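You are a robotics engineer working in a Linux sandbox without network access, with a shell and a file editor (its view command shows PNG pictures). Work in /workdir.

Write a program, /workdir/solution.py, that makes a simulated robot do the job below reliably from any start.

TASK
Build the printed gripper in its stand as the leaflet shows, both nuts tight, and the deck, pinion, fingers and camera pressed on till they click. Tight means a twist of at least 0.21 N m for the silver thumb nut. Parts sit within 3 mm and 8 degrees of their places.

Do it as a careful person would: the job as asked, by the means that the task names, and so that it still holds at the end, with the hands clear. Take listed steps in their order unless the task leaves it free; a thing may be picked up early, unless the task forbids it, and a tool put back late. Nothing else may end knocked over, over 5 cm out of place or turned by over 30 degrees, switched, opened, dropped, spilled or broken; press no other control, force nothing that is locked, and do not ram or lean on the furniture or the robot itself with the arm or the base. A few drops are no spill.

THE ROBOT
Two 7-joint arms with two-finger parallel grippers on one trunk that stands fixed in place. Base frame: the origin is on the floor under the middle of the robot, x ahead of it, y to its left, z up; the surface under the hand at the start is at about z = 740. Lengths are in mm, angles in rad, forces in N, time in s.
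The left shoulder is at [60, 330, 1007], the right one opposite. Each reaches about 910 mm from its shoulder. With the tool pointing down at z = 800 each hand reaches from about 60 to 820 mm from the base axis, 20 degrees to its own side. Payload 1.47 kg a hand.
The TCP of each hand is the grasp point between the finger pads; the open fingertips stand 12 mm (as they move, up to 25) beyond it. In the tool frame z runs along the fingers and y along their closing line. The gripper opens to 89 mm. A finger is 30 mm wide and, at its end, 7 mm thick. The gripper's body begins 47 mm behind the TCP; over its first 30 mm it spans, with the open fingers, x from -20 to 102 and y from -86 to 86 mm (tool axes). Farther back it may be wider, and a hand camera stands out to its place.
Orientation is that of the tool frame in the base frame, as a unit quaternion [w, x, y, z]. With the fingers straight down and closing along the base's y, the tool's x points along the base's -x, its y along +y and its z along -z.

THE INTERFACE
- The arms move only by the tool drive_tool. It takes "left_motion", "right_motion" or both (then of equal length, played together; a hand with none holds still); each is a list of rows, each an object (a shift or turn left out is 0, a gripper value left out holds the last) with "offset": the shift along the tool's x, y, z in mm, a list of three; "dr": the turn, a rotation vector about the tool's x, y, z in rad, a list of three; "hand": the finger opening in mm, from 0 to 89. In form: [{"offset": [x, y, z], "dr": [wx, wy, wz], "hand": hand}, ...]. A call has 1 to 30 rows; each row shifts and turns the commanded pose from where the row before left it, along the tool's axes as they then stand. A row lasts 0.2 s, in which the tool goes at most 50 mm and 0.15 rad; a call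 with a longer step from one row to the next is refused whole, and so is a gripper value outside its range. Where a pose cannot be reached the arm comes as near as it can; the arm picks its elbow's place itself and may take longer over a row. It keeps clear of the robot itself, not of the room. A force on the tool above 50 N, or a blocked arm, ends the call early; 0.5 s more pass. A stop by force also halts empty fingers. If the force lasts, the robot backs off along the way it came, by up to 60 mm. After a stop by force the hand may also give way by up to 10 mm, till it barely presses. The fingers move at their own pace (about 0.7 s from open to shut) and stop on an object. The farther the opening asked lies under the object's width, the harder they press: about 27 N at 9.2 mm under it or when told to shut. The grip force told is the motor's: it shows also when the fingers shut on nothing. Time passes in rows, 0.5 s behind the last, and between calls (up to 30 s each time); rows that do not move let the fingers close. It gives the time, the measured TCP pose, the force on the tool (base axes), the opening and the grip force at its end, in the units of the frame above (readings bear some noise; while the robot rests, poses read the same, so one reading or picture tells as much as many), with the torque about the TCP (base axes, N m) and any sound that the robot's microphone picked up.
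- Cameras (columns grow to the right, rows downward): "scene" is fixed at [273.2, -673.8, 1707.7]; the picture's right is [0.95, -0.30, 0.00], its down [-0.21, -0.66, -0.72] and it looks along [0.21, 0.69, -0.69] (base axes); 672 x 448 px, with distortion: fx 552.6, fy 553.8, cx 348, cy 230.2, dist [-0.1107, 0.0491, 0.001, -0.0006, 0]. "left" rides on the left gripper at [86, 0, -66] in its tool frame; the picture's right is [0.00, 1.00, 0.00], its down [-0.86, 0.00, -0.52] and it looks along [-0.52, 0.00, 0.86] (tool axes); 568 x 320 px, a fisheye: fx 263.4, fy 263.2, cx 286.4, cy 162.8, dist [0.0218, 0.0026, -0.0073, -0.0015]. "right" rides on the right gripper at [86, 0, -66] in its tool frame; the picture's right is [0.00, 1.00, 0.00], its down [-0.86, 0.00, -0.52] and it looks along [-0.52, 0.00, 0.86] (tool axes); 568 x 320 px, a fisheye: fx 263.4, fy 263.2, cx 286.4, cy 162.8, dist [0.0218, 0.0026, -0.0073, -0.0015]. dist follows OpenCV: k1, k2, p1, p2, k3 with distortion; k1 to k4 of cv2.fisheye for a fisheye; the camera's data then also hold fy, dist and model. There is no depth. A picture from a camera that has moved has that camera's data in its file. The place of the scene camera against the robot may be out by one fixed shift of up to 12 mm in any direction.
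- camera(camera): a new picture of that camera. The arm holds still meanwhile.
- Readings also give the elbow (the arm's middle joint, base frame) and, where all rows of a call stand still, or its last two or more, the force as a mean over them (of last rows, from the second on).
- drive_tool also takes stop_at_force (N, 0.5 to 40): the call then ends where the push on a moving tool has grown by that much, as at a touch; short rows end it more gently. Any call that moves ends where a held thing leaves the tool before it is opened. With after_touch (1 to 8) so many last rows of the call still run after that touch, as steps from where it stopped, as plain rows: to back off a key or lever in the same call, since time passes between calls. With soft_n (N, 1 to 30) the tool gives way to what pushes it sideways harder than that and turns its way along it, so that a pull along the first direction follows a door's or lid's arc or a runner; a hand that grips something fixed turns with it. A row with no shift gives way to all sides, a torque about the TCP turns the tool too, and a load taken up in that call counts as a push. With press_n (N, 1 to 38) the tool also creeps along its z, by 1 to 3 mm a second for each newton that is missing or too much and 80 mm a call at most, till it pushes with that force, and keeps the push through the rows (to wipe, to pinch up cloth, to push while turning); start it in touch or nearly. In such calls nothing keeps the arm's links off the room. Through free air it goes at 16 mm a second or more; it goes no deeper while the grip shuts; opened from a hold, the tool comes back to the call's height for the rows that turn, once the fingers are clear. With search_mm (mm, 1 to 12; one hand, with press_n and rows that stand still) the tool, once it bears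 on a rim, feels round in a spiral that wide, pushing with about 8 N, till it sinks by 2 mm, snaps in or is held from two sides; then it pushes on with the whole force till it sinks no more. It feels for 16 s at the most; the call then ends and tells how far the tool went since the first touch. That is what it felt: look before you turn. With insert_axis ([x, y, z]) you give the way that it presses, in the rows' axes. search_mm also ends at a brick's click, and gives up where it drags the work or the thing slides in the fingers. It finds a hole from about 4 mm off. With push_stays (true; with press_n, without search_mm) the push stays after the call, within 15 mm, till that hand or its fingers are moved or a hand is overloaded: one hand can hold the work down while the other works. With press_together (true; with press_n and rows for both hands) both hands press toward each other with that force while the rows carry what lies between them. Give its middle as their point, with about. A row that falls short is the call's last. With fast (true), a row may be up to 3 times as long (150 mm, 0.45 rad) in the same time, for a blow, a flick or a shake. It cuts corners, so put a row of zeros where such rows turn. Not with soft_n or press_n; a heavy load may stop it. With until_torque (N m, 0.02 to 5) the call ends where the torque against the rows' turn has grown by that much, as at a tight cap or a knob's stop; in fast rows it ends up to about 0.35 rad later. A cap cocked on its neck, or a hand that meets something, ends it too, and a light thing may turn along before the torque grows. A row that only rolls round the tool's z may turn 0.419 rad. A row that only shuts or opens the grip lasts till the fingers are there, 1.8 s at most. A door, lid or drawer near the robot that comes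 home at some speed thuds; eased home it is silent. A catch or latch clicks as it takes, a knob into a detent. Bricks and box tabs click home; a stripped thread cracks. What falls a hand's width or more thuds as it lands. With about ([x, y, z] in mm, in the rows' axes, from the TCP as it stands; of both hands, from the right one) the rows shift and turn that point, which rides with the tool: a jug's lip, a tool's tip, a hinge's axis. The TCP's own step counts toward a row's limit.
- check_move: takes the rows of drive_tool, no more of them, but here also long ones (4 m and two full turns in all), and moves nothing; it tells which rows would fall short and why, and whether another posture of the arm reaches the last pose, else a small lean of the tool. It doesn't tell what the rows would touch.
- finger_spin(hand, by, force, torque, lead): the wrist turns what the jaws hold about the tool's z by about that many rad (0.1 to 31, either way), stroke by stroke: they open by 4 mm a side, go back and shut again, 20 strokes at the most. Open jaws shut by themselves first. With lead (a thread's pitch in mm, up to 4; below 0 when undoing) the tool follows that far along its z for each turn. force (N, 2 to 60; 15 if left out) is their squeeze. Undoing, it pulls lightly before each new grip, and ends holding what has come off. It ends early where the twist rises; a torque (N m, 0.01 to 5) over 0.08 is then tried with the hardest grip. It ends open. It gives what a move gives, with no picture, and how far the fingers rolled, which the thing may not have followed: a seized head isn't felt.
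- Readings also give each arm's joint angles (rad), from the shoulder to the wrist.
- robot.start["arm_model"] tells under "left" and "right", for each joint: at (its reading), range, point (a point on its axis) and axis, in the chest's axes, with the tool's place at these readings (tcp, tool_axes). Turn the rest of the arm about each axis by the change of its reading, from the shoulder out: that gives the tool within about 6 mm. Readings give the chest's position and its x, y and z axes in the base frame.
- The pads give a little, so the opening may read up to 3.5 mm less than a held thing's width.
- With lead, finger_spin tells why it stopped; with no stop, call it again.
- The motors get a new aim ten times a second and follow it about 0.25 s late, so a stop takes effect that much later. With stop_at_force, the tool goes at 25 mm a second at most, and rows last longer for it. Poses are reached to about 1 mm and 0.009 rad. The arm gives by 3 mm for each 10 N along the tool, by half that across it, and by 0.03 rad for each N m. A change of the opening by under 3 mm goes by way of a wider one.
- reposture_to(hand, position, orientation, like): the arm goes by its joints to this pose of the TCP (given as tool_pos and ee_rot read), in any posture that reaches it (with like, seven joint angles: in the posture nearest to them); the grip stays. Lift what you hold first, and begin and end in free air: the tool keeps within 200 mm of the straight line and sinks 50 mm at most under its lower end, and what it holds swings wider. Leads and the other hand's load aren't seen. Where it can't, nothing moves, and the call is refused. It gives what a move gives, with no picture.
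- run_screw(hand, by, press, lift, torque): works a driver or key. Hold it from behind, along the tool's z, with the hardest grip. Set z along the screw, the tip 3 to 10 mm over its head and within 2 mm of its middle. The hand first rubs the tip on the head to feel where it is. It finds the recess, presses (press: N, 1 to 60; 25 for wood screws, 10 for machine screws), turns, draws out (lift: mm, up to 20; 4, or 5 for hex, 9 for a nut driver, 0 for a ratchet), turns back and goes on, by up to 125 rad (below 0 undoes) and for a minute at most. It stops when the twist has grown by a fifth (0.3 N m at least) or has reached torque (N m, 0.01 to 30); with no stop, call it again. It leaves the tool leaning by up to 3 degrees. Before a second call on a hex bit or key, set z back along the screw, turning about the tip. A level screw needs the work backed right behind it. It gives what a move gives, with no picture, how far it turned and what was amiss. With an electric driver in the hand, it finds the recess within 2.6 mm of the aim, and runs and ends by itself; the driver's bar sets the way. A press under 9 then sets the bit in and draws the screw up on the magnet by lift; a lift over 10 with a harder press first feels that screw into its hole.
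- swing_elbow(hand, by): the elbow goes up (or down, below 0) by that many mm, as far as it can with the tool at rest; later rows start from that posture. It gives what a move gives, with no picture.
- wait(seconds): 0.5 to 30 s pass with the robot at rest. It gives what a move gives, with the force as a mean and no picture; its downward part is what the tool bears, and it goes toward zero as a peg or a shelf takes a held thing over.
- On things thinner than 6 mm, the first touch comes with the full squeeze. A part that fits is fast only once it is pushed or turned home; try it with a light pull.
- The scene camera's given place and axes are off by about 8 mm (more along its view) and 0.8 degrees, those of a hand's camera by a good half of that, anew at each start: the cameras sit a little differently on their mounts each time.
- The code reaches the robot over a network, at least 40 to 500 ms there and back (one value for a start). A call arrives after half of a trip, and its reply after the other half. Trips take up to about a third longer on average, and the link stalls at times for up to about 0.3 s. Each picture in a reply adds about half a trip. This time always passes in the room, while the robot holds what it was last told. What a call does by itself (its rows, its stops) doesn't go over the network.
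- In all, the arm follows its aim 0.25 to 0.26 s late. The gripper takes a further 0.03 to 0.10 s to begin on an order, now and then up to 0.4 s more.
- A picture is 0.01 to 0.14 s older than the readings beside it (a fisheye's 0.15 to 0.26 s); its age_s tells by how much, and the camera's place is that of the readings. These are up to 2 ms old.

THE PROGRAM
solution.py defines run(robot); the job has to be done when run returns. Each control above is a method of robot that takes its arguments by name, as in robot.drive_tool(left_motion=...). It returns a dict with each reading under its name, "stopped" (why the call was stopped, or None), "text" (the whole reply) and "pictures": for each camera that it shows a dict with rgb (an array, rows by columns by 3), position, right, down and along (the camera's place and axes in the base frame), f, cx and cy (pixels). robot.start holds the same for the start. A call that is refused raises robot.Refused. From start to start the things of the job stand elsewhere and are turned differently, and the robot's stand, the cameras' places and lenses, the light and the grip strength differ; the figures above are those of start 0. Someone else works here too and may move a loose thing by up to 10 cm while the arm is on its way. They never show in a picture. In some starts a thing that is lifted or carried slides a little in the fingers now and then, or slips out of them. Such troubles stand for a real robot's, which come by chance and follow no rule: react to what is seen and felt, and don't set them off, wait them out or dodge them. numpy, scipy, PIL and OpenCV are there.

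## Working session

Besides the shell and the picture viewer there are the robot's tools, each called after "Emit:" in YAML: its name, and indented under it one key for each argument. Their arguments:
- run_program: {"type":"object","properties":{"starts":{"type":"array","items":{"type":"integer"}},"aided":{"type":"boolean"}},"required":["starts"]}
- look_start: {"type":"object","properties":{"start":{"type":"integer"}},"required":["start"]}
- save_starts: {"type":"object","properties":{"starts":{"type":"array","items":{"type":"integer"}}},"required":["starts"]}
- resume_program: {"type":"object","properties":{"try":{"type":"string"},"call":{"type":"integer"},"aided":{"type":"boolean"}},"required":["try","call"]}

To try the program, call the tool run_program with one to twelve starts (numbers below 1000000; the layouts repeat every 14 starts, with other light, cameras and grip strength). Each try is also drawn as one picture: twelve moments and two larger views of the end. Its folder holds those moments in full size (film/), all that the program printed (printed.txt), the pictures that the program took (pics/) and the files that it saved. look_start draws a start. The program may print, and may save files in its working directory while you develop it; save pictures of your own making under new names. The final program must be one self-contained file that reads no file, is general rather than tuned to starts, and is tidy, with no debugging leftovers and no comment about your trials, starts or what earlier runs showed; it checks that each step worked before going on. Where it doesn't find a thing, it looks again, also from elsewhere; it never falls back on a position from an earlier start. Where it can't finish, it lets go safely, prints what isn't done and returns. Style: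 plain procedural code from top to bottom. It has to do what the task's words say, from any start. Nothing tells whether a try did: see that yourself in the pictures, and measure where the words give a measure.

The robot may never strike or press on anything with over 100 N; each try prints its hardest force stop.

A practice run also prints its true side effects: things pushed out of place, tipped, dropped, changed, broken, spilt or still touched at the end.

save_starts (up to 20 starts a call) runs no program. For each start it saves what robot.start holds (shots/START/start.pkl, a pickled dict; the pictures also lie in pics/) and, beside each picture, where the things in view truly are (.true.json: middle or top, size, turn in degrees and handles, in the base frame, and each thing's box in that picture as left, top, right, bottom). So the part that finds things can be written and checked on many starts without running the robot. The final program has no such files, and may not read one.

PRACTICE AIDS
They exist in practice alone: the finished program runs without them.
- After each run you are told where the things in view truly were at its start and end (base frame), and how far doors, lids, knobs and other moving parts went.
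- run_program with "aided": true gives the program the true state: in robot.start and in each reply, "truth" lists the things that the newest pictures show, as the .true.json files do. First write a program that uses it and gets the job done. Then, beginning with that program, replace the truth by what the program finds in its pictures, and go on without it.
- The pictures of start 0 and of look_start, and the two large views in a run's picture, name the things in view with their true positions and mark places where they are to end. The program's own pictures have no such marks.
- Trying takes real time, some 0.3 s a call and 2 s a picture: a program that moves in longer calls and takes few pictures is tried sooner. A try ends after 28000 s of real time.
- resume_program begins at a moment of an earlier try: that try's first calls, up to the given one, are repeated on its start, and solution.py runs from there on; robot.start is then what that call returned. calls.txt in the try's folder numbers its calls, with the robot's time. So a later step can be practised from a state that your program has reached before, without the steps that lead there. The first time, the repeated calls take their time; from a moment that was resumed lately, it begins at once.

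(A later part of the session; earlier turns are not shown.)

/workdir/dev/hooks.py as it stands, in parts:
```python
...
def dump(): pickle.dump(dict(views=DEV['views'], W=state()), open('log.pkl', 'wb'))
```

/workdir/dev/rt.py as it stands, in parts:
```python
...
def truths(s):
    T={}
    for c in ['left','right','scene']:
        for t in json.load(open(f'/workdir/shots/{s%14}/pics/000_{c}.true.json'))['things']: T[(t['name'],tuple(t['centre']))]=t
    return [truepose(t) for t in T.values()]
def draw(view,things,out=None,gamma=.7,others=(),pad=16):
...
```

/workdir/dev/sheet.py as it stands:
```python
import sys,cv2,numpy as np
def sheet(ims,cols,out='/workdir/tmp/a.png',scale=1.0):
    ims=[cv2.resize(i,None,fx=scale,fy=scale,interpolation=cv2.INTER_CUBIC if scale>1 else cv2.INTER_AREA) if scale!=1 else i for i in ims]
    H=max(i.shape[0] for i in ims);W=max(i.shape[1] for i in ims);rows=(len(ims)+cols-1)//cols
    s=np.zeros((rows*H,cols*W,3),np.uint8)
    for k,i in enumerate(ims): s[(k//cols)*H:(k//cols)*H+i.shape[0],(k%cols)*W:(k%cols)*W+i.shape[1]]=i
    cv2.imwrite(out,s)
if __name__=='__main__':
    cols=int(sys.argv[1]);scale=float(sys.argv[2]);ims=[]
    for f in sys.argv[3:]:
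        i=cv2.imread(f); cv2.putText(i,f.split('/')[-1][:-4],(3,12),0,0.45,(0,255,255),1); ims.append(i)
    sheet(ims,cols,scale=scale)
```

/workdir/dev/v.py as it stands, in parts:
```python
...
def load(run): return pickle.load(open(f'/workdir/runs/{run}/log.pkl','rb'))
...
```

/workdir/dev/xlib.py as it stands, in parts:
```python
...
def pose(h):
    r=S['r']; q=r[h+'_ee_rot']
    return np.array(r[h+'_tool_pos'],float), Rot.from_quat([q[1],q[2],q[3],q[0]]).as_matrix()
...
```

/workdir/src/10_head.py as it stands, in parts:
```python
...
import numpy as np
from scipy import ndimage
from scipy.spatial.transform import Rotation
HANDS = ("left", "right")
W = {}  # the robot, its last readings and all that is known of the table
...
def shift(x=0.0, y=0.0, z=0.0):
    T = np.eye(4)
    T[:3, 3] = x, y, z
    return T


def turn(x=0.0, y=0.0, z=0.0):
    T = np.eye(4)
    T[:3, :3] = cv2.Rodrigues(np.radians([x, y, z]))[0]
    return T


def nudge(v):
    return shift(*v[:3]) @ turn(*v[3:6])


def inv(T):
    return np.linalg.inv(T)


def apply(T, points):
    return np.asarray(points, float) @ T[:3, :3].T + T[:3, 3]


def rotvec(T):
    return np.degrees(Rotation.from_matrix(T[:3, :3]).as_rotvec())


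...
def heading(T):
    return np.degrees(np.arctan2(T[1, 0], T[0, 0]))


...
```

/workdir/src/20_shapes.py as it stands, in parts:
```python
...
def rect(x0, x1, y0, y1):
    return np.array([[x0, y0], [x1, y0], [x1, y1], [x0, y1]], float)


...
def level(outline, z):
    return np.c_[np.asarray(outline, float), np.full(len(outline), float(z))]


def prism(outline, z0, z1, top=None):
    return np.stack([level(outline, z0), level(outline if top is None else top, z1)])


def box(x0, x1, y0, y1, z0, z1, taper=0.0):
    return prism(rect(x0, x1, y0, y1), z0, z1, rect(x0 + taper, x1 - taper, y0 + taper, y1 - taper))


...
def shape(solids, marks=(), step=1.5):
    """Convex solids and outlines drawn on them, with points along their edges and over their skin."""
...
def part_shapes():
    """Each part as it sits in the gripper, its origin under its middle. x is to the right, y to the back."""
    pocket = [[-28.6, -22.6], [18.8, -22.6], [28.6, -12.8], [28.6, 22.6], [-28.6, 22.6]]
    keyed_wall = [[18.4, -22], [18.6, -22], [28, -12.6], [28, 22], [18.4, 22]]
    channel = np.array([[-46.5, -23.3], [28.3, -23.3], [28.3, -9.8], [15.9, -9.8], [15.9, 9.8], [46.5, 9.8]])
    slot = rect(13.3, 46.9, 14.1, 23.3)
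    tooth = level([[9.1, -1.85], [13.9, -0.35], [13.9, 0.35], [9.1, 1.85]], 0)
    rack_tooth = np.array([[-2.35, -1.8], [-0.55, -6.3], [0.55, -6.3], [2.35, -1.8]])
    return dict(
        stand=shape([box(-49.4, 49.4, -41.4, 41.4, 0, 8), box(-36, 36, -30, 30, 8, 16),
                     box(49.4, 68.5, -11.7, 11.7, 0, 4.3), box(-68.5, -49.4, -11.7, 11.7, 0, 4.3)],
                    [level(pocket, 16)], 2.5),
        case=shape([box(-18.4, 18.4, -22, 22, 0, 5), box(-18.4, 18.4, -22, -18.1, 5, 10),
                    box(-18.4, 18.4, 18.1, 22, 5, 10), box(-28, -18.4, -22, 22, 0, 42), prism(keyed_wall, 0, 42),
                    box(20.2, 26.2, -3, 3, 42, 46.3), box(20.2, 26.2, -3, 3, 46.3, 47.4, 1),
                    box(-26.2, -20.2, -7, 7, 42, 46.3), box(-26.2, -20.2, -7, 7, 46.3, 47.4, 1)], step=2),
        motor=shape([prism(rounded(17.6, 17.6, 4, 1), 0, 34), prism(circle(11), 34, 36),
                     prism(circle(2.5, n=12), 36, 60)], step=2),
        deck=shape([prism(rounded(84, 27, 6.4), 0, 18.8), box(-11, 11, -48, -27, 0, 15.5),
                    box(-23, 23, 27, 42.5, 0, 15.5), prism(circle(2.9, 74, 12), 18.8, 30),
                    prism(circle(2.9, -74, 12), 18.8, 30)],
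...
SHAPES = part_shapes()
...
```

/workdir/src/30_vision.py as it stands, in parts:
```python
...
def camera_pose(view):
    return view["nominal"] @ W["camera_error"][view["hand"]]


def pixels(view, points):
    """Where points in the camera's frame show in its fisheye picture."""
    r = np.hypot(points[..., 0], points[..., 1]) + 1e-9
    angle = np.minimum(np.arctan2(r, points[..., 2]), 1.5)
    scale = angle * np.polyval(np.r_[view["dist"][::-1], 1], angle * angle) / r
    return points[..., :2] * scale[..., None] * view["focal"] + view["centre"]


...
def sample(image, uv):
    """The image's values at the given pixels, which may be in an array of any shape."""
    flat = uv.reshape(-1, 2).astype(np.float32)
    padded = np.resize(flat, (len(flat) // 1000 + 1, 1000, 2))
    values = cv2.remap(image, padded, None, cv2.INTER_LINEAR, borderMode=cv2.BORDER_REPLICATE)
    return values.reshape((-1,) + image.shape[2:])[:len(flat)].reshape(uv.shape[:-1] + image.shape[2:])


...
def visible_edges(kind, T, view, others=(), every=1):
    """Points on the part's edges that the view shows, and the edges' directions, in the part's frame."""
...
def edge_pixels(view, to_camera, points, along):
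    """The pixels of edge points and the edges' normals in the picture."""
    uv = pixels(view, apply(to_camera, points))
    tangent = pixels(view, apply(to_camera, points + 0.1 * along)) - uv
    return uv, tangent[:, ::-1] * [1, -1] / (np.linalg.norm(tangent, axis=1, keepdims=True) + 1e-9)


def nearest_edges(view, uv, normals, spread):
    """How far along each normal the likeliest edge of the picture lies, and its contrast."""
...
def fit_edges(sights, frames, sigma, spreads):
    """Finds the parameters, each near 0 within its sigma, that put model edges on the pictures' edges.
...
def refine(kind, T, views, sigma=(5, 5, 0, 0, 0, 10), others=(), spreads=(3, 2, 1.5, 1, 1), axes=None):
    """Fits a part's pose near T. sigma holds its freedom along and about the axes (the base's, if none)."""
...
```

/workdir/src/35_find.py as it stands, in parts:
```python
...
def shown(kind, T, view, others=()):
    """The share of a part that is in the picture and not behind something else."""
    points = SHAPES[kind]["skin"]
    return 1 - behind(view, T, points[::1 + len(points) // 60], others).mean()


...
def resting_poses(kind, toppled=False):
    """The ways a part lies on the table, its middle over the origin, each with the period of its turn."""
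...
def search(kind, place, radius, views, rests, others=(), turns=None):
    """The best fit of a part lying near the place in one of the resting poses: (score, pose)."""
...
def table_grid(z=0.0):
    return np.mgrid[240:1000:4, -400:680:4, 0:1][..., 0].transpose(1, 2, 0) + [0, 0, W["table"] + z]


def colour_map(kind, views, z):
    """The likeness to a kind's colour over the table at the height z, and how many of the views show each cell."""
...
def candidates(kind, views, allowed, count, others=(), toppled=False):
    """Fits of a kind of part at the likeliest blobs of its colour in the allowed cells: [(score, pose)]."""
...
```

```bash
cd /workdir; cat >> dev/rt.py <<'E'
def loadrun(run):
    d=pickle.load(open(f'/workdir/runs/{run}/log.pkl','rb')); W.clear(); W.update(d['W']); W['room']=W['room'].astype(np.float32)
    for v in d['views']: v['rgb']=v['rgb'].astype(np.float32); v['tone']=np.sqrt(v['rgb']*255)
    return d['views']
def six(T): return np.r_[T[:3,3],rotvec(T)]
E
cat > src/45_survey.py <<'E'

# ---------------------------------------------------------------- the table

def calibrate(stand, views):
    """Finds how the cameras truly sit on the hands from pictures of the stand. Returns the stand's pose."""
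    corners = SHAPES["stand"]["corners"]

    def frames(x):
        errors = {hand: W["camera_error"][hand] @ nudge(x[6 * i + 6:]) for i, hand in enumerate(HANDS)}
        return [inv(v["nominal"] @ errors[v["hand"]]) @ stand @ nudge(x) for v in views]

    def misses(x):
        off = [pixels(v, apply(T, corners)) - uv for v, T, uv in zip(views, frames(x), seen)]
        return np.r_[np.ravel(off) / 5, x / sigma]

    seen = []
    for view in views:
        T = search("stand", stand[:2, 3], 14, [view], resting_poses("stand"), turns=[heading(stand)])[1]
        T = refine("stand", T, [view], (3, 3, 3, 0.5, 0.5, 1))[0]
        seen.append(pixels(view, apply(inv(camera_pose(view)) @ T, corners)))
    sigma = np.array([8, 8, 2, 0.05, 0.05, 2] + [4, 4, 4, 0.5, 0.5, 0.5] * 2)
    x = optimize.least_squares(misses, np.zeros(18), loss="soft_l1", f_scale=0.5).x
    for spreads in ((2, 1.5, 1), (1, 1), None):
        stand = stand @ nudge(x)
        for i, hand in enumerate(HANDS):
            W["camera_error"][hand] = W["camera_error"][hand] @ nudge(x[6 * i + 6:])
        if spreads:
            x, support = fit_edges([(v,) + visible_edges("stand", stand, v) for v in views], frames, sigma, spreads)
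    return stand, support
E
sed -i 's/^from scipy import ndimage/from scipy import ndimage, optimize/' src/10_head.py
cat > dev/c3.py <<'E'
from rt import *
import time,sys
for s in range(int(sys.argv[1]),12,2):
    A=loadrun(f'005_start{s}'); V=[v for v in A if 'survey' in v['tag']]; C=[v for v in A if 'stand' in v['tag']]
    G=table_grid(); allowed=(np.abs(G[...,0]-620)<130)&(np.abs(G[...,1]-170)<200)
    sc,S=max(candidates('stand',V,allowed,2),key=lambda f:f[0]); S=S@turn(z=180*(heading(S)>0))
    t=time.time(); S,sup=calibrate(S,C); t=time.time()-t; W['table']=S[2,3]
    r=np.array([six(inv(S)@refine('stand',S,[v],(2,2,0,0,0,1))[0])[[0,1,5]] for v in C])
    L=np.array([v['hand']=='left' for v in C])
    TT=truths(s); E={h:[] for h in HANDS}
    for k,T in TT:
        if k in('cover','deck','finger','case','rack'):
          for h in HANDS:
            vs=[v for v in V if v['hand']==h and shown(k,T,v)>.95 and np.linalg.norm(camera_pose(v)[:3,3]-T[:3,3])<370]
            if vs: E[h].append((refine(k,T,vs)[0]-T)[:2,3])
    print(s,len(V),L.sum(),(~L).sum(),f'{t:.1f}s sup {sup:.2f}',six(S),'L',six(W['camera_error']['left']),'R',six(W['camera_error']['right']),'\n    rms',r[L].std(0),'max',np.abs(r).max(0),'vs truth',[np.median(E[h],0).round(1).tolist() if E[h] else None for h in HANDS],flush=True)
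    pickle.dump((S,W['camera_error']),open(f'/workdir/tmp/cal{s}.pkl','wb'))
E
cd dev; (python3 c3.py 0 > ../tmp/o0 & python3 c3.py 1 > ../tmp/o1; wait); cat ../tmp/o0 ../tmp/o1; grep -c . ../runs/005_start1/dev.txt; cut -c1-150 ../runs/005_start1/dev.txt | sed -n 18,30p
```

```text
0 9 7 2 1.5s sup 0.57 [605.93 141.35 736.1   -0.04   0.06 -89.95] L [-0.44  7.77  0.32  1.6   0.1  -0.09] R [ 3.67 -2.02  4.17 -0.37  0.09  0.11] 
    rms [0.26 0.18 0.11] max [0.54 0.3  0.17] vs truth [[0.4, 0.8], [0.2, -1.0]]
2 9 7 1 1.3s sup 0.59 [603.74 239.67 737.89  -0.04   0.01 -89.93] L [-2.43  3.05 -0.05  0.77  0.15 -0.  ] R [ 2.9   2.25  1.16  0.19 -0.2  -0.25] 
    rms [0.39 0.46 0.13] max [0.69 1.06 0.36] vs truth [[0.5, -0.4], [-1.8, -0.9]]
4 9 7 3 1.9s sup 0.76 [604.3  140.62 740.56  -0.01   0.02 -90.33] L [-1.32 -0.45  0.38 -0.61 -0.44  0.35] R [ 2.34  0.15  4.55 -0.61  0.33  0.59] 
    rms [0.1  0.1  0.07] max [0.31 0.65 0.16] vs truth [[-1.9, 0.5], [-0.4, 0.1]]
6 9 5 2 1.1s sup 0.68 [606.04 140.72 735.78   0.01   0.03 -90.43] L [ 2.15  6.45  2.2   1.35 -0.59  0.38] R [ 2.33 -4.4   8.07 -0.43 -0.1  -0.09] 
    rms [0.24 0.44 0.1 ] max [0.41 1.03 0.16] vs truth [[1.1, 0.6], [2.3, -2.1]]
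8 9 7 1 1.5s sup 0.59 [605.73 240.54 736.54   0.     0.02 -90.39] L [-1.38  9.2   4.27  1.49  0.01  0.24] R [ 5.11 -2.39  6.7   0.16  0.31  0.16] 
    rms [0.1  0.42 0.27] max [0.2  1.03 0.51] vs truth [[0.8, 0.4], [1.3, -1.8]]
10 9 5 1 1.2s sup 0.76 [605.52 241.41 739.31   0.02   0.02 -90.63] L [-0.9  -1.38  4.33 -0.19  0.05  0.74] R [ 5.11 -6.1   0.01 -0.2   0.55  0.34] 
    rms [0.14 0.16 0.08] max [0.22 0.27 0.15] vs truth [[-0.0, 1.2], [1.4, -0.8]]
1 9 7 3 2.5s sup 0.68 [604.42 139.66 739.91   0.03   0.   -89.88] L [ 0.65 -1.02  0.43 -0.28 -0.54  0.46] R [ 1.19  0.97  0.35 -0.16  0.24 -0.72] 
    rms [0.25 0.17 0.1 ] max [0.67 0.33 0.22] vs truth [[-0.9, -0.0], [-1.4, -0.5]]
3 9 5 2 1.5s sup 0.52 [605.43 141.48 738.52  -0.01  -0.02 -90.21] L [-5.38 -1.63  5.45 -1.3   0.17 -0.  ] R [ 1.99  0.9   0.32 -0.25  0.41  0.3 ] 
    rms [0.2  0.17 0.14] max [0.35 0.27 0.29] vs truth [[-0.9, -0.7], [0.3, -0.8]]
5 9 7 2 1.6s sup 0.68 [604.88 139.35 739.33  -0.02  -0.03 -90.37] L [ 5.95  3.77  0.81 -0.1  -0.46  0.44] R [-1.35 -0.26  6.24 -0.61  0.28  0.38] 
    rms [0.24 0.26 0.17] max [0.57 0.53 0.33] vs truth [[0.6, -0.3], [-0.2, -0.0]]
7 9 7 2 1.6s sup 0.70 [604.7  141.19 739.78   0.02   0.02 -90.65] L [ 4.13  3.01  0.51 -0.2  -0.16  0.11] R [-4.12  4.7   3.34  0.49 -0.41  0.3 ] 
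    rms [0.13 0.11 0.05] max [0.39 0.22 0.12] vs truth [[-0.5, 1.4], [2.4, 2.6]]
9 9 7 1 1.5s sup 0.58 [604.94 140.92 736.9    0.02   0.02 -89.93] L [ 7.75  7.74  0.08  1.47 -0.49 -0.02] R [-4.14 -7.48  0.51 -0.11  0.48 -0.13] 
    rms [0.18 0.28 0.25] max [0.37 0.75 0.53] vs truth [[1.0, 0.4], [0.3, 0.3]]
11 9 4 1 1.2s sup 0.77 [656.05 140.14 740.06   0.01   0.02 -90.07] L [-0.47  1.95  1.97 -0.17 -0.12 -0.1 ] R [ 2.62 -0.72 -9.43 -0.63  0.39  0.41] 
    rms [0.08 0.04 0.04] max [0.12 0.08 0.07] vs truth [[0.7, -0.3], [-0.1, -1.4]]
43
[26]   reposture l t=35.1 n=0  [409.9, 299.5, 931.6] F [-0.3, 0.3, 1.0] M [0.0, -0.02, 0.02] w 88.9 0.0  
[28]   picture 10:survey
[29]   reposture l t=40.8 n=0  [629.5, 159.3, 836.3] F [0.7, -0.8, -0.9] M [-0.02, -0.03, 0.04] w 88.9 0.1  
[31]   picture 11:stand
[32]   reposture l t=44.0 n=0  [607.2, 146.2, 841.3] F [-0.5, 0.1, 1.0] M [0.03, -0.01, 0.01] w 88.9 0.1  
[34]   picture 12:stand
[35]   reposture l t=47.4 n=0  [623.3, 121.8, 839.2] F [0.2, 0.1, 0.6] M [0.01, 0.01, 0.02] w 88.9 0.1  
[37]   picture 13:stand
[38]   reposture l t=53.5 n=0  [628.2, 114.7, 910.1] F [0.6, -0.1, 0.4] M [-0.01, 0.0, 0.03] w 88.9 0.1  
[39]   reposture l t=54.5 n=0  [629.1, 114.9, 836.3] F [-0.3, 0.1, 0.3] M [-0.01, 0.01, 0.0] w 88.9 0.0  
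[41]   picture 14:stand
[42]   reposture l t=57.6 n=0  [605.4, 129.5, 841.4] F [0.5, 0.7, -0.9] M [0.01, 0.0, 0.0] w 88.9 0.0  
[44]   picture 15:stand
```

```bash
cd /workdir/dev; cat > ../tmp/l.py <<'E'
import sys; sys.path.insert(0,'/workdir/dev')
from rt import *
ims=[]
for s in (8,4):
    A=loadrun(f'005_start{s}'); C=[v for v in A if 'stand' in v['tag']]
    S,W['camera_error']=pickle.load(open(f'/workdir/tmp/cal{s}.pkl','rb'))
    ims+=[draw(v,[('stand',S)],390) for v in C[:4]]
sheet(ims,4)
E
python3 ../tmp/l.py
```

```text
(no output)
```

View /workdir/tmp/a.png

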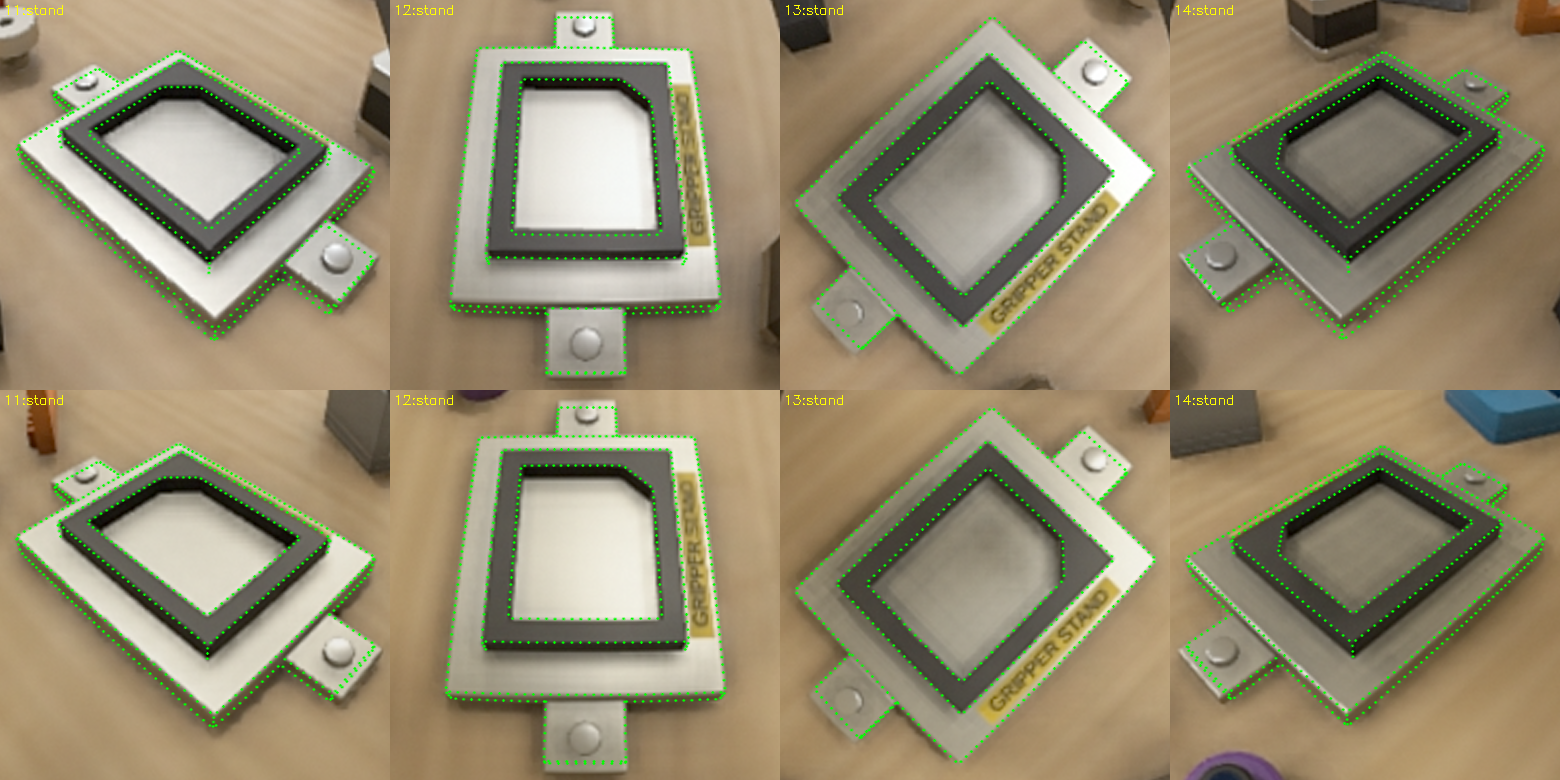

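```bash
cd /workdir; python3 - <<'E'
p='src/20_shapes.py'; s=open(p).read()
old=s[s.index("        stand=shape("):s.index("        case=shape(")]
new='''        stand=shape([box(-49.4, 49.4, -41.4, 41.4, 0, 8), box(49.4, 70, -11.7, 11.7, 0, 4.3),
                     box(-70, -49.4, -11.7, 11.7, 0, 4.3), box(-36, 36, -30, -22.6, 8, 16), box(-36, 36, 22.6, 30, 8, 16),
                     box(-36, -28.6, -22.6, 22.6, 8, 16), box(28.6, 36, -22.6, 22.6, 8, 16), prism(key, 8, 16)],
                    [level(pocket, 8), level(rect(-36, 36, -30, 30), 8)], 2.5),
'''
s=s.replace(old,new).replace("    keyed_wall =","    key = [[18.8, -22.6], [28.6, -22.6], [28.6, -12.8]]\n    keyed_wall =")
open(p,'w').write(s)
E
cat > dev/dims.py <<'E'
"""generic dimension fit: groups = [(n_params, sigma, frames(x)->list of to_camera, views, poses, others)], dims=[(axis,value,sym)]"""
from rt import *
def dimfit(kind,groups,dims,spreads=(2,1.5,1,1,1),dsig=2.0):
    nd=len(dims); d=np.zeros(nd); X=[np.zeros(len(g['sigma'])) for g in groups]
    def basis(P):
        B=np.zeros((nd,len(P),3))
        for j,(ax,val,*sym) in enumerate(dims):
            if ax=='r':
                c=np.array([sym[0] if sym else 0,0]); q=P[:,:2]-c; r=np.linalg.norm(q,axis=1); m=(r<val+0.02)&(r>val*0.96); B[j,m,:2]=q[m]/r[m,None]
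            else:
                a='xyz'.index(ax); B[j,np.abs(P[:,a]-val)<0.02,a]=1
                if sym: B[j,np.abs(P[:,a]+val)<0.02,a]=-1
        return B
    S=[[(v,)+visible_edges(kind,T,v,g.get('others',())) for v,T in zip(g['views'],g['poses'])] for g in groups]
    for sp in spreads:
        Hd=np.eye(nd)/dsig**2; gd=-d/dsig**2; back=[]; sup=[]; cnt=np.zeros(nd)
        for g,x,sights in zip(groups,X,S):
            sig=np.array(g['sigma'],float); free=np.flatnonzero(sig); n=len(free); H=np.zeros((n+nd,n+nd)); b=np.zeros(n+nd)
            H[:n,:n]=np.diag(sig[free]**-2.); b[:n]=-x[free]/sig[free]**2
            now=g['frames'](x); var=[g['frames'](x+0.01*np.eye(len(x))[j]) for j in free]
            for i,(v,P0,al) in enumerate(sights):
                if len(P0)<5: continue
                B=basis(P0); P=P0+np.tensordot(d,B,1); uv,nr=edge_pixels(v,now[i],P,al); miss,con=nearest_edges(v,uv,nr,sp)
                w=np.clip((con-2)/15,0,1)/(1+(2*miss/sp)**2)**2
                J=np.array([np.sum((pixels(v,apply(f[i],P))-uv)*nr,1)/0.01 for f in var]+[np.sum((pixels(v,apply(now[i],P+0.01*Bj))-uv)*nr,1)/0.01 for Bj in B])
                H+=(J*w)@J.T; b+=J@(w*miss); sup.append(np.clip((con-2)/6,0,1)*np.exp(-.5*(miss/.7)**2)); cnt+=(np.abs(J[n:])*w).sum(1)
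            Hi=np.linalg.inv(H[:n,:n]); Hd+=H[n:,n:]-H[n:,:n]@Hi@H[:n,n:]; gd+=b[n:]-H[n:,:n]@Hi@b[:n]; back.append((free,Hi,H[:n,n:],b[:n]))
        dd=np.linalg.solve(Hd,gd); d+=dd
        for x,(free,Hi,C,b) in zip(X,back): x[free]+=Hi@(b-C@dd)
    print(kind,'support',np.concatenate(sup).mean().round(3),' '.join(f'{a[0]}{a[1]}->{a[1]+e:.2f}({int(c)})' for a,e,c in zip(dims,d,cnt)))
    return X
E
cd dev; (python3 c3.py 0 > ../tmp/o0 & python3 c3.py 1 > ../tmp/o1; wait); cat ../tmp/o0 ../tmp/o1 | grep sup | cut -c1-140
cat > c4.py <<'E'
from dims import *
G=[]
for s in range(12):
    A=loadrun(f'005_start{s}'); C=[v for v in A if 'stand' in v['tag'] and v['hand']=='left']
    S,E=pickle.load(open(f'/workdir/tmp/cal{s}.pkl','rb'))
    if abs(S[2,3]-740)>1.6: continue
    for v in C: v['nominal']=v['nominal']@E['left']
    G.append(dict(views=C,poses=[S]*len(C),sigma=[8,8,2,.05,.05,2,4,4,4,.5,.5,.5],S=S,frames=lambda x,C=C,S=S:[inv(v['nominal']@nudge(x[6:]))@S@nudge(x) for v in C]))
X=dimfit('stand',G,[('x',49.4,1),('y',41.4,1),('x',70,1),('y',11.7,1),('x',36,1),('y',30,1),('x',28.6,1),('y',22.6,1),('z',16),('z',4.3),('z',0)],(2,2,1.5,1.5,1,1,1,1))
print(np.array([six(g['S']@nudge(x))[[0,1,2,5]] for g,x in zip(G,X)]))
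E
python3 c4.py
```

```text
0 9 7 2 1.9s sup 0.61 [605.69 141.16 736.52  -0.02   0.04 -89.87] L [ 0.74  8.63 -0.84  1.83 -0.21 -0.3 ] R [ 3.04 -2.4   3.91 -0.51  0.2   
2 9 7 1 1.4s sup 0.78 [603.91 239.69 740.13   0.     0.03 -90.32] L [-1.81 -0.74 -2.65 -0.52 -0.05  0.46] R [ 0.15 -0.79 -7.26 -0.6   0.05  
4 9 7 3 1.8s sup 0.76 [604.35 140.65 740.75   0.     0.01 -90.33] L [-1.63 -0.47  0.28 -0.63 -0.35  0.38] R [ 3.13  0.34  4.58 -0.55  0.11  
6 9 5 2 1.4s sup 0.76 [606.07 140.61 738.75  -0.    -0.   -90.26] L [ 1.28  1.9  -1.32 -0.2  -0.34  0.31] R [ 2.66 -3.22  5.08 -0.29 -0.16 -
8 9 7 1 2.2s sup 0.79 [605.74 240.6  739.74   0.02   0.04 -90.5 ] L [-1.43  3.81  0.05 -0.34  0.01  0.36] R [ 5.16 -2.14  3.96  0.08  0.37  
10 9 5 1 1.1s sup 0.77 [605.55 241.54 740.11   0.01   0.02 -90.49] L [-1.01 -1.07  3.57 -0.15  0.09  0.6 ] R [ 5.31 -5.83 -0.78 -0.11  0.47 
1 9 7 3 2.6s sup 0.69 [604.46 139.73 740.55   0.05   0.04 -90.29] L [-0.64 -1.02 -0.62 -0.3  -0.19  0.99] R [ 1.71  0.8  -0.22 -0.24  0.07 -
3 9 5 2 1.3s sup 0.50 [605.28 140.98 736.99   0.02  -0.01 -90.17] L [-6.95 -1.63  7.67 -0.85  0.8   0.29] R [ 1.41 -0.13  1.92 -0.49  0.52  
5 9 7 2 1.8s sup 0.69 [604.94 139.27 739.7   -0.01  -0.02 -90.35] L [ 5.53  3.15  0.42 -0.31 -0.35  0.44] R [ 0.07 -0.63  6.2  -0.77 -0.17  
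7 9 7 2 1.6s sup 0.68 [604.71 141.21 739.9    0.02   0.02 -90.7 ] L [ 4.17  2.84  0.43 -0.25 -0.17  0.15] R [-5.19  4.77  2.65  0.44 -0.02  
9 9 7 1 1.7s sup 0.66 [604.91 140.78 738.98   0.01  -0.02 -90.  ] L [ 7.04  4.03 -3.22  0.27 -0.31  0.18] R [-4.2  -6.8  -1.91 -0.02  0.51 -
11 9 4 1 0.9s sup 0.71 [656.06 140.16 740.33   0.02   0.03 -90.46] L [ 0.06  1.56  1.79 -0.3  -0.29  0.24] R [-0.    2.13 -1.15  0.02  0.35 
stand support 0.818 x49.4->49.68(2897) y41.4->41.69(3626) x70->71.77(792) y11.7->11.64(1914) x36->35.98(3515) y30->29.95(4167) x28.6->28.86(2296) y22.6->22.83(3246) z16->15.73(3549) z4.3->4.59(622) z0->-0.49(488)
[[604.29 139.57 740.4  -90.39]
 [603.91 239.71 740.58 -90.2 ]
 [604.25 140.73 740.92 -90.26]
 [604.92 139.11 740.86 -90.61]
 [606.2  140.59 739.95 -90.43]
 [604.75 141.21 740.4  -90.72]
 [605.75 240.6  740.1  -90.55]
 [604.95 140.68 740.8  -90.31]
 [605.56 241.46 740.26 -90.8 ]
 [656.11 140.15 740.67 -90.55]]
```

```bash
cd /workdir; python3 - <<'E'
p='src/20_shapes.py'; s=open(p).read()
a=s.index("        stand=shape("); b=s.index("        case=shape(")
t=s[a:b].replace('49.4','49.7').replace('41.4','41.7').replace('70','71.8').replace('28.6','28.8').replace('22.6','22.8').replace('4.3','4.5')
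s=s[:a]+t+s[b:]
s=s.replace("[[-28.6, -22.6], [18.8, -22.6], [28.6, -12.8], [28.6, 22.6], [-28.6, 22.6]]","[[-28.8, -22.8], [18.9, -22.8], [28.8, -12.9], [28.8, 22.8], [-28.8, 22.8]]")
s=s.replace("key = [[18.8, -22.6], [28.6, -22.6], [28.6, -12.8]]","key = [[18.9, -22.8], [28.8, -22.8], [28.8, -12.9]]")
open(p,'w').write(s)
E
cat > src/45_survey.py <<'E'

# ---------------------------------------------------------------- the table

def stand_in(view, stand):
    """Where the corners of the stand show in a picture, and how sure that is."""
    fits = []
    for z in (-5, 0, 5):
        T = search("stand", stand[:2, 3], 14, [view], [(shift(z=z), 360)], turns=[heading(stand)])[1]
        fits.append(refine("stand", T, [view], (3, 3, 3, 0.2, 0.2, 1), spreads=(2, 2, 1.5, 1, 1, 1)))
    T, support = max(fits, key=lambda f: f[1])
    return pixels(view, apply(inv(camera_pose(view)) @ T, SHAPES["stand"]["corners"])), support


def calibrate(stand, views):
    """Finds how the cameras truly sit on the hands from pictures of the stand. Returns the stand's pose."""
    def frames(x):
        errors = {hand: W["camera_error"][hand] @ nudge(x[6 * i + 6:]) for i, hand in enumerate(HANDS)}
        return [inv(v["nominal"] @ errors[v["hand"]]) @ stand @ nudge(x) for v in views]

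    def misses(x):
        off = [(pixels(v, apply(T, SHAPES["stand"]["corners"])) - uv) * sure ** 3
               for v, T, (uv, sure) in zip(views, frames(x), seen)]
        return np.r_[np.ravel(off) / 3, x / sigma]

    seen = [stand_in(view, stand) for view in views]
    sigma = np.array([8, 8, 0.5, 0.02, 0.02, 2] + [4, 4, 4, 0.4, 0.4, 0.4] * 2)
    x = optimize.least_squares(misses, np.zeros(18), loss="soft_l1", f_scale=0.3).x
    for spreads in ((1.5, 1.5, 1), (1, 1, 1), None):
        stand = stand @ nudge(x)
        for i, hand in enumerate(HANDS):
            W["camera_error"][hand] = W["camera_error"][hand] @ nudge(x[6 * i + 6:])
        if spreads:
            sights = [(v,) + visible_edges("stand", stand, v) for v in views]
            x, support = fit_edges(sights, frames, sigma / 4, spreads)
    return stand, support
E
cd dev; (python3 c3.py 0 > ../tmp/o0 & python3 c3.py 1 > ../tmp/o1; wait); cat ../tmp/o0 ../tmp/o1 | cut -c1-175
```

```text
0 9 7 2 3.3s sup 0.81 [605.57 141.33 740.18   0.     0.   -90.06] L [-0.46  2.34 -7.11 -0.26  0.11 -0.02] R [ 3.87  0.26 -0.8  -0.02 -0.03  0.21] 
    rms [0.2  0.13 0.06] max [0.61 0.24 0.11] vs truth [[0.7, 1.3], [1.1, 1.7]]
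2 9 7 1 2.9s sup 0.84 [603.89 239.69 740.19   0.     0.   -90.03] L [-2.09  0.05 -3.67 -0.29  0.03  0.19] R [ 0.26  1.21 -8.54 -0.06  0.03 -0.11] 
    rms [0.05 0.11 0.04] max [0.1  0.15 0.07] vs truth [[-1.3, 0.0], [-0.3, 0.3]]
4 9 7 3 3.1s sup 0.80 [604.29 140.67 740.73   0.    -0.   -89.9 ] L [-2.26  0.53 -0.7  -0.32 -0.16 -0.01] R [ 3.17  1.79  3.55 -0.09  0.08  0.05] 
    rms [0.08 0.09 0.04] max [0.37 0.52 0.07] vs truth [[-1.0, -0.4], [-0.9, 1.1]]
6 9 5 2 3.2s sup 0.81 [606.13 140.55 739.5    0.     0.   -90.06] L [ 0.56  2.45 -2.98 -0.11 -0.13  0.17] R [ 2.28 -2.18  3.66  0.01  0.03 -0.34] 
    rms [0.1  0.09 0.05] max [0.93 0.15 0.1 ] vs truth [[0.8, -0.2], [1.3, -1.0]]
8 9 7 1 3.2s sup 0.83 [605.75 240.55 739.94   0.     0.   -90.21] L [-1.53  4.45 -1.08 -0.18  0.05  0.08] R [ 6.1  -2.3   3.37  0.02  0.06  0.06] 
    rms [0.13 0.06 0.04] max [0.23 0.13 0.08] vs truth [[1.1, 0.6], [2.3, 0.1]]
10 9 5 1 2.4s sup 0.82 [605.55 241.49 740.03   0.     0.   -90.12] L [-0.71 -0.83  2.98 -0.06 -0.01  0.22] R [ 6.57 -5.34 -1.52  0.04  0.09 -0.15] 
    rms [0.12 0.13 0.06] max [0.17 0.22 0.12] vs truth [[0.3, 1.1], [1.1, 1.5]]
1 9 7 3 3.4s sup 0.74 [604.39 139.66 740.46   0.     0.   -89.65] L [-1.12 -0.61 -1.36 -0.14 -0.05  0.36] R [ 1.36  1.46 -1.11 -0.05  0.21 -0.97] 
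    rms [0.17 0.16 0.08] max [0.53 0.38 0.15] vs truth [[-0.5, -0.6], [-0.5, 0.0]]
3 9 5 2 2.2s sup 0.79 [605.35 141.65 740.27   0.     0.   -89.97] L [-4.71  0.7   9.41 -0.13 -0.04  0.01] R [ 3.22  2.24 -2.17  0.03  0.05  0.04] 
    rms [0.13 0.07 0.04] max [0.6  0.22 0.12] vs truth [[0.5, 1.1], [0.1, 0.7]]
5 9 7 2 2.7s sup 0.80 [604.92 139.12 740.41   0.     0.   -89.94] L [ 4.37  2.37 -1.64 -0.57  0.01  0.13] R [-0.33  1.53  4.36 -0.13 -0.01 -0.06] 
    rms [0.13 0.09 0.1 ] max [0.5  0.31 0.15] vs truth [[0.2, -1.2], [-0.9, 1.8]]
7 9 7 2 3.5s sup 0.81 [604.72 141.13 740.03   0.     0.   -90.36] L [ 3.51  3.46 -0.81 -0.06  0.03 -0.14] R [-4.92  1.89  8.85 -0.02 -0.13  0.18] 
    rms [0.13 0.09 0.03] max [0.29 0.17 0.08] vs truth [[-0.5, 0.9], [1.8, -1.3]]
9 9 7 1 3.6s sup 0.82 [604.91 140.7  740.03   0.     0.   -89.9 ] L [ 5.85  3.02 -5.68 -0.09  0.03  0.28] R [-2.62 -6.32 -3.94  0.04  0.03 -0.2 ] 
    rms [0.24 0.15 0.07] max [0.62 0.25 0.12] vs truth [[-0.2, 1.0], [0.1, 0.1]]
11 9 4 1 2.1s sup 0.82 [656.04 140.09 740.05   0.     0.   -89.93] L [-0.85  2.    1.34 -0.13 -0.01 -0.23] R [  3.99   1.22 -10.56  -0.09   0.03   0.27] 
    rms [0.1  0.04 0.04] max [0.19 0.07 0.08] vs truth [[1.0, -0.7], [0.7, 0.6]]
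```

```bash
cd /workdir/dev; cat >> rt.py <<'E'
def loadcal(s):
    A=loadrun(f'005_start{s}'); S,W['camera_error']=pickle.load(open(f'/workdir/tmp/cal{s}.pkl','rb')); W['table']=S[2,3]; W['wood']={}; W['stand']=S
    for v in A:
        for k in [k for k in v if k in('grid','tints') or isinstance(k,tuple)]: del v[k]
    return [v for v in A if 'survey' in v['tag']],A
E
cat > ../tmp/l.py <<'E'
import sys; sys.path.insert(0,'/workdir/dev')
from rt import *
ims=[];im2=[]
for s in (0,2,9,11):
    V,A=loadcal(s); G=table_grid(); tot=0;n=0
    wood,seen=colour_map('wood',V,0)
    for v in V:
        loc=apply(inv(camera_pose(v)),G); w=v['grid']*(300/np.linalg.norm(loc,axis=2))**6
        tot=tot+w[...,None]*sample(v['rgb'],pixels(v,loc)); n=n+w
    ims.append(cv2.resize((tot/np.maximum(n,1e-6)[...,None])[::-1,::-1,::-1],None,fx=1.45,fy=1.45).astype(np.uint8))
    im2.append(cv2.resize(np.dstack([wood]*3)[::-1,::-1]*255,None,fx=1.45,fy=1.45).astype(np.uint8))
sheet(ims+im2,4)
E
python3 ../tmp/l.py
```

```text
(no output)
```

View /workdir/tmp/a.png

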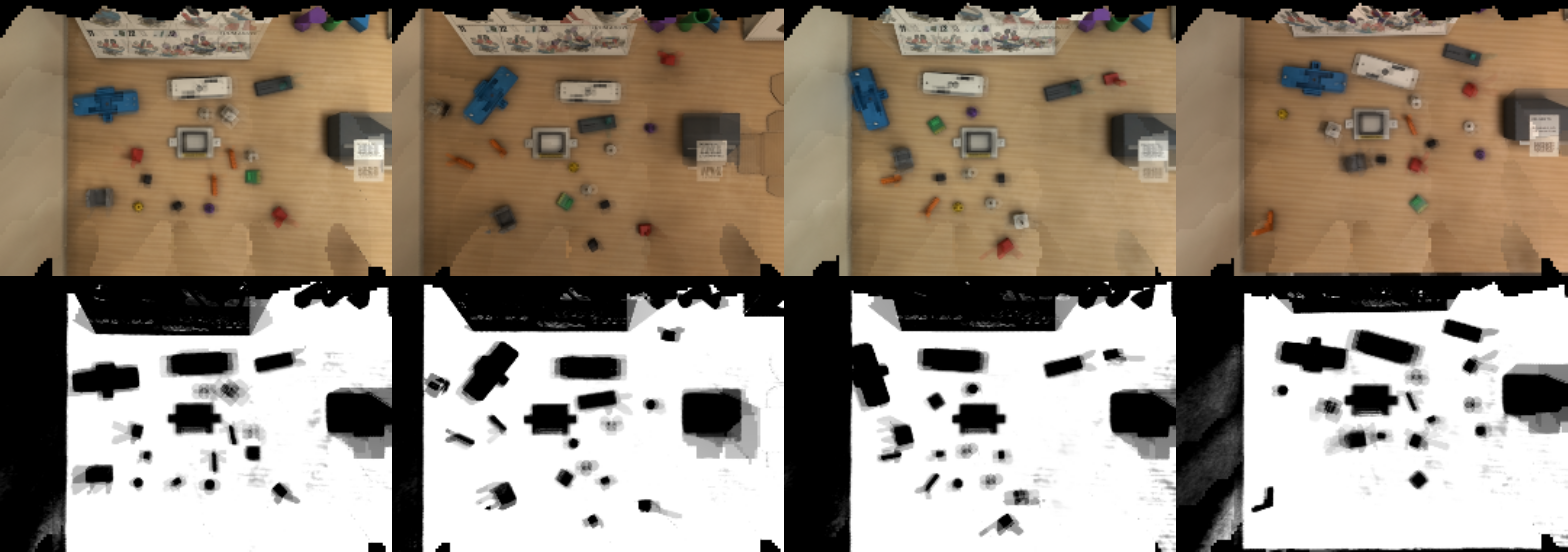

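```bash
cd /workdir/dev; cat > ../tmp/l.py <<'E'
import sys; sys.path.insert(0,'/workdir/dev')
from rt import *
ims=[]
V,A=loadcal(2)
for v in V[:3]: ims.append(v['rgb'][:,:,::-1].astype(np.uint8))
for z in (0,40,55,70):
    G=np.mgrid[450:750:1,-330:-50:1,0:1][...,0].transpose(1,2,0)+[0,0,740.+z]
    L=[sample(v['rgb'].mean(2),pixels(v,apply(inv(camera_pose(v)),G))) for v in V[:3]]
    ims.append(np.clip(np.dstack(L)[::-1,::-1]*1.3,0,255).astype(np.uint8))
a=np.hstack(ims[:3]); b=np.hstack(ims[3:]); sheet([a,b],1,scale=0.9)
E
python3 ../tmp/l.py
```

```text
(no output)
```

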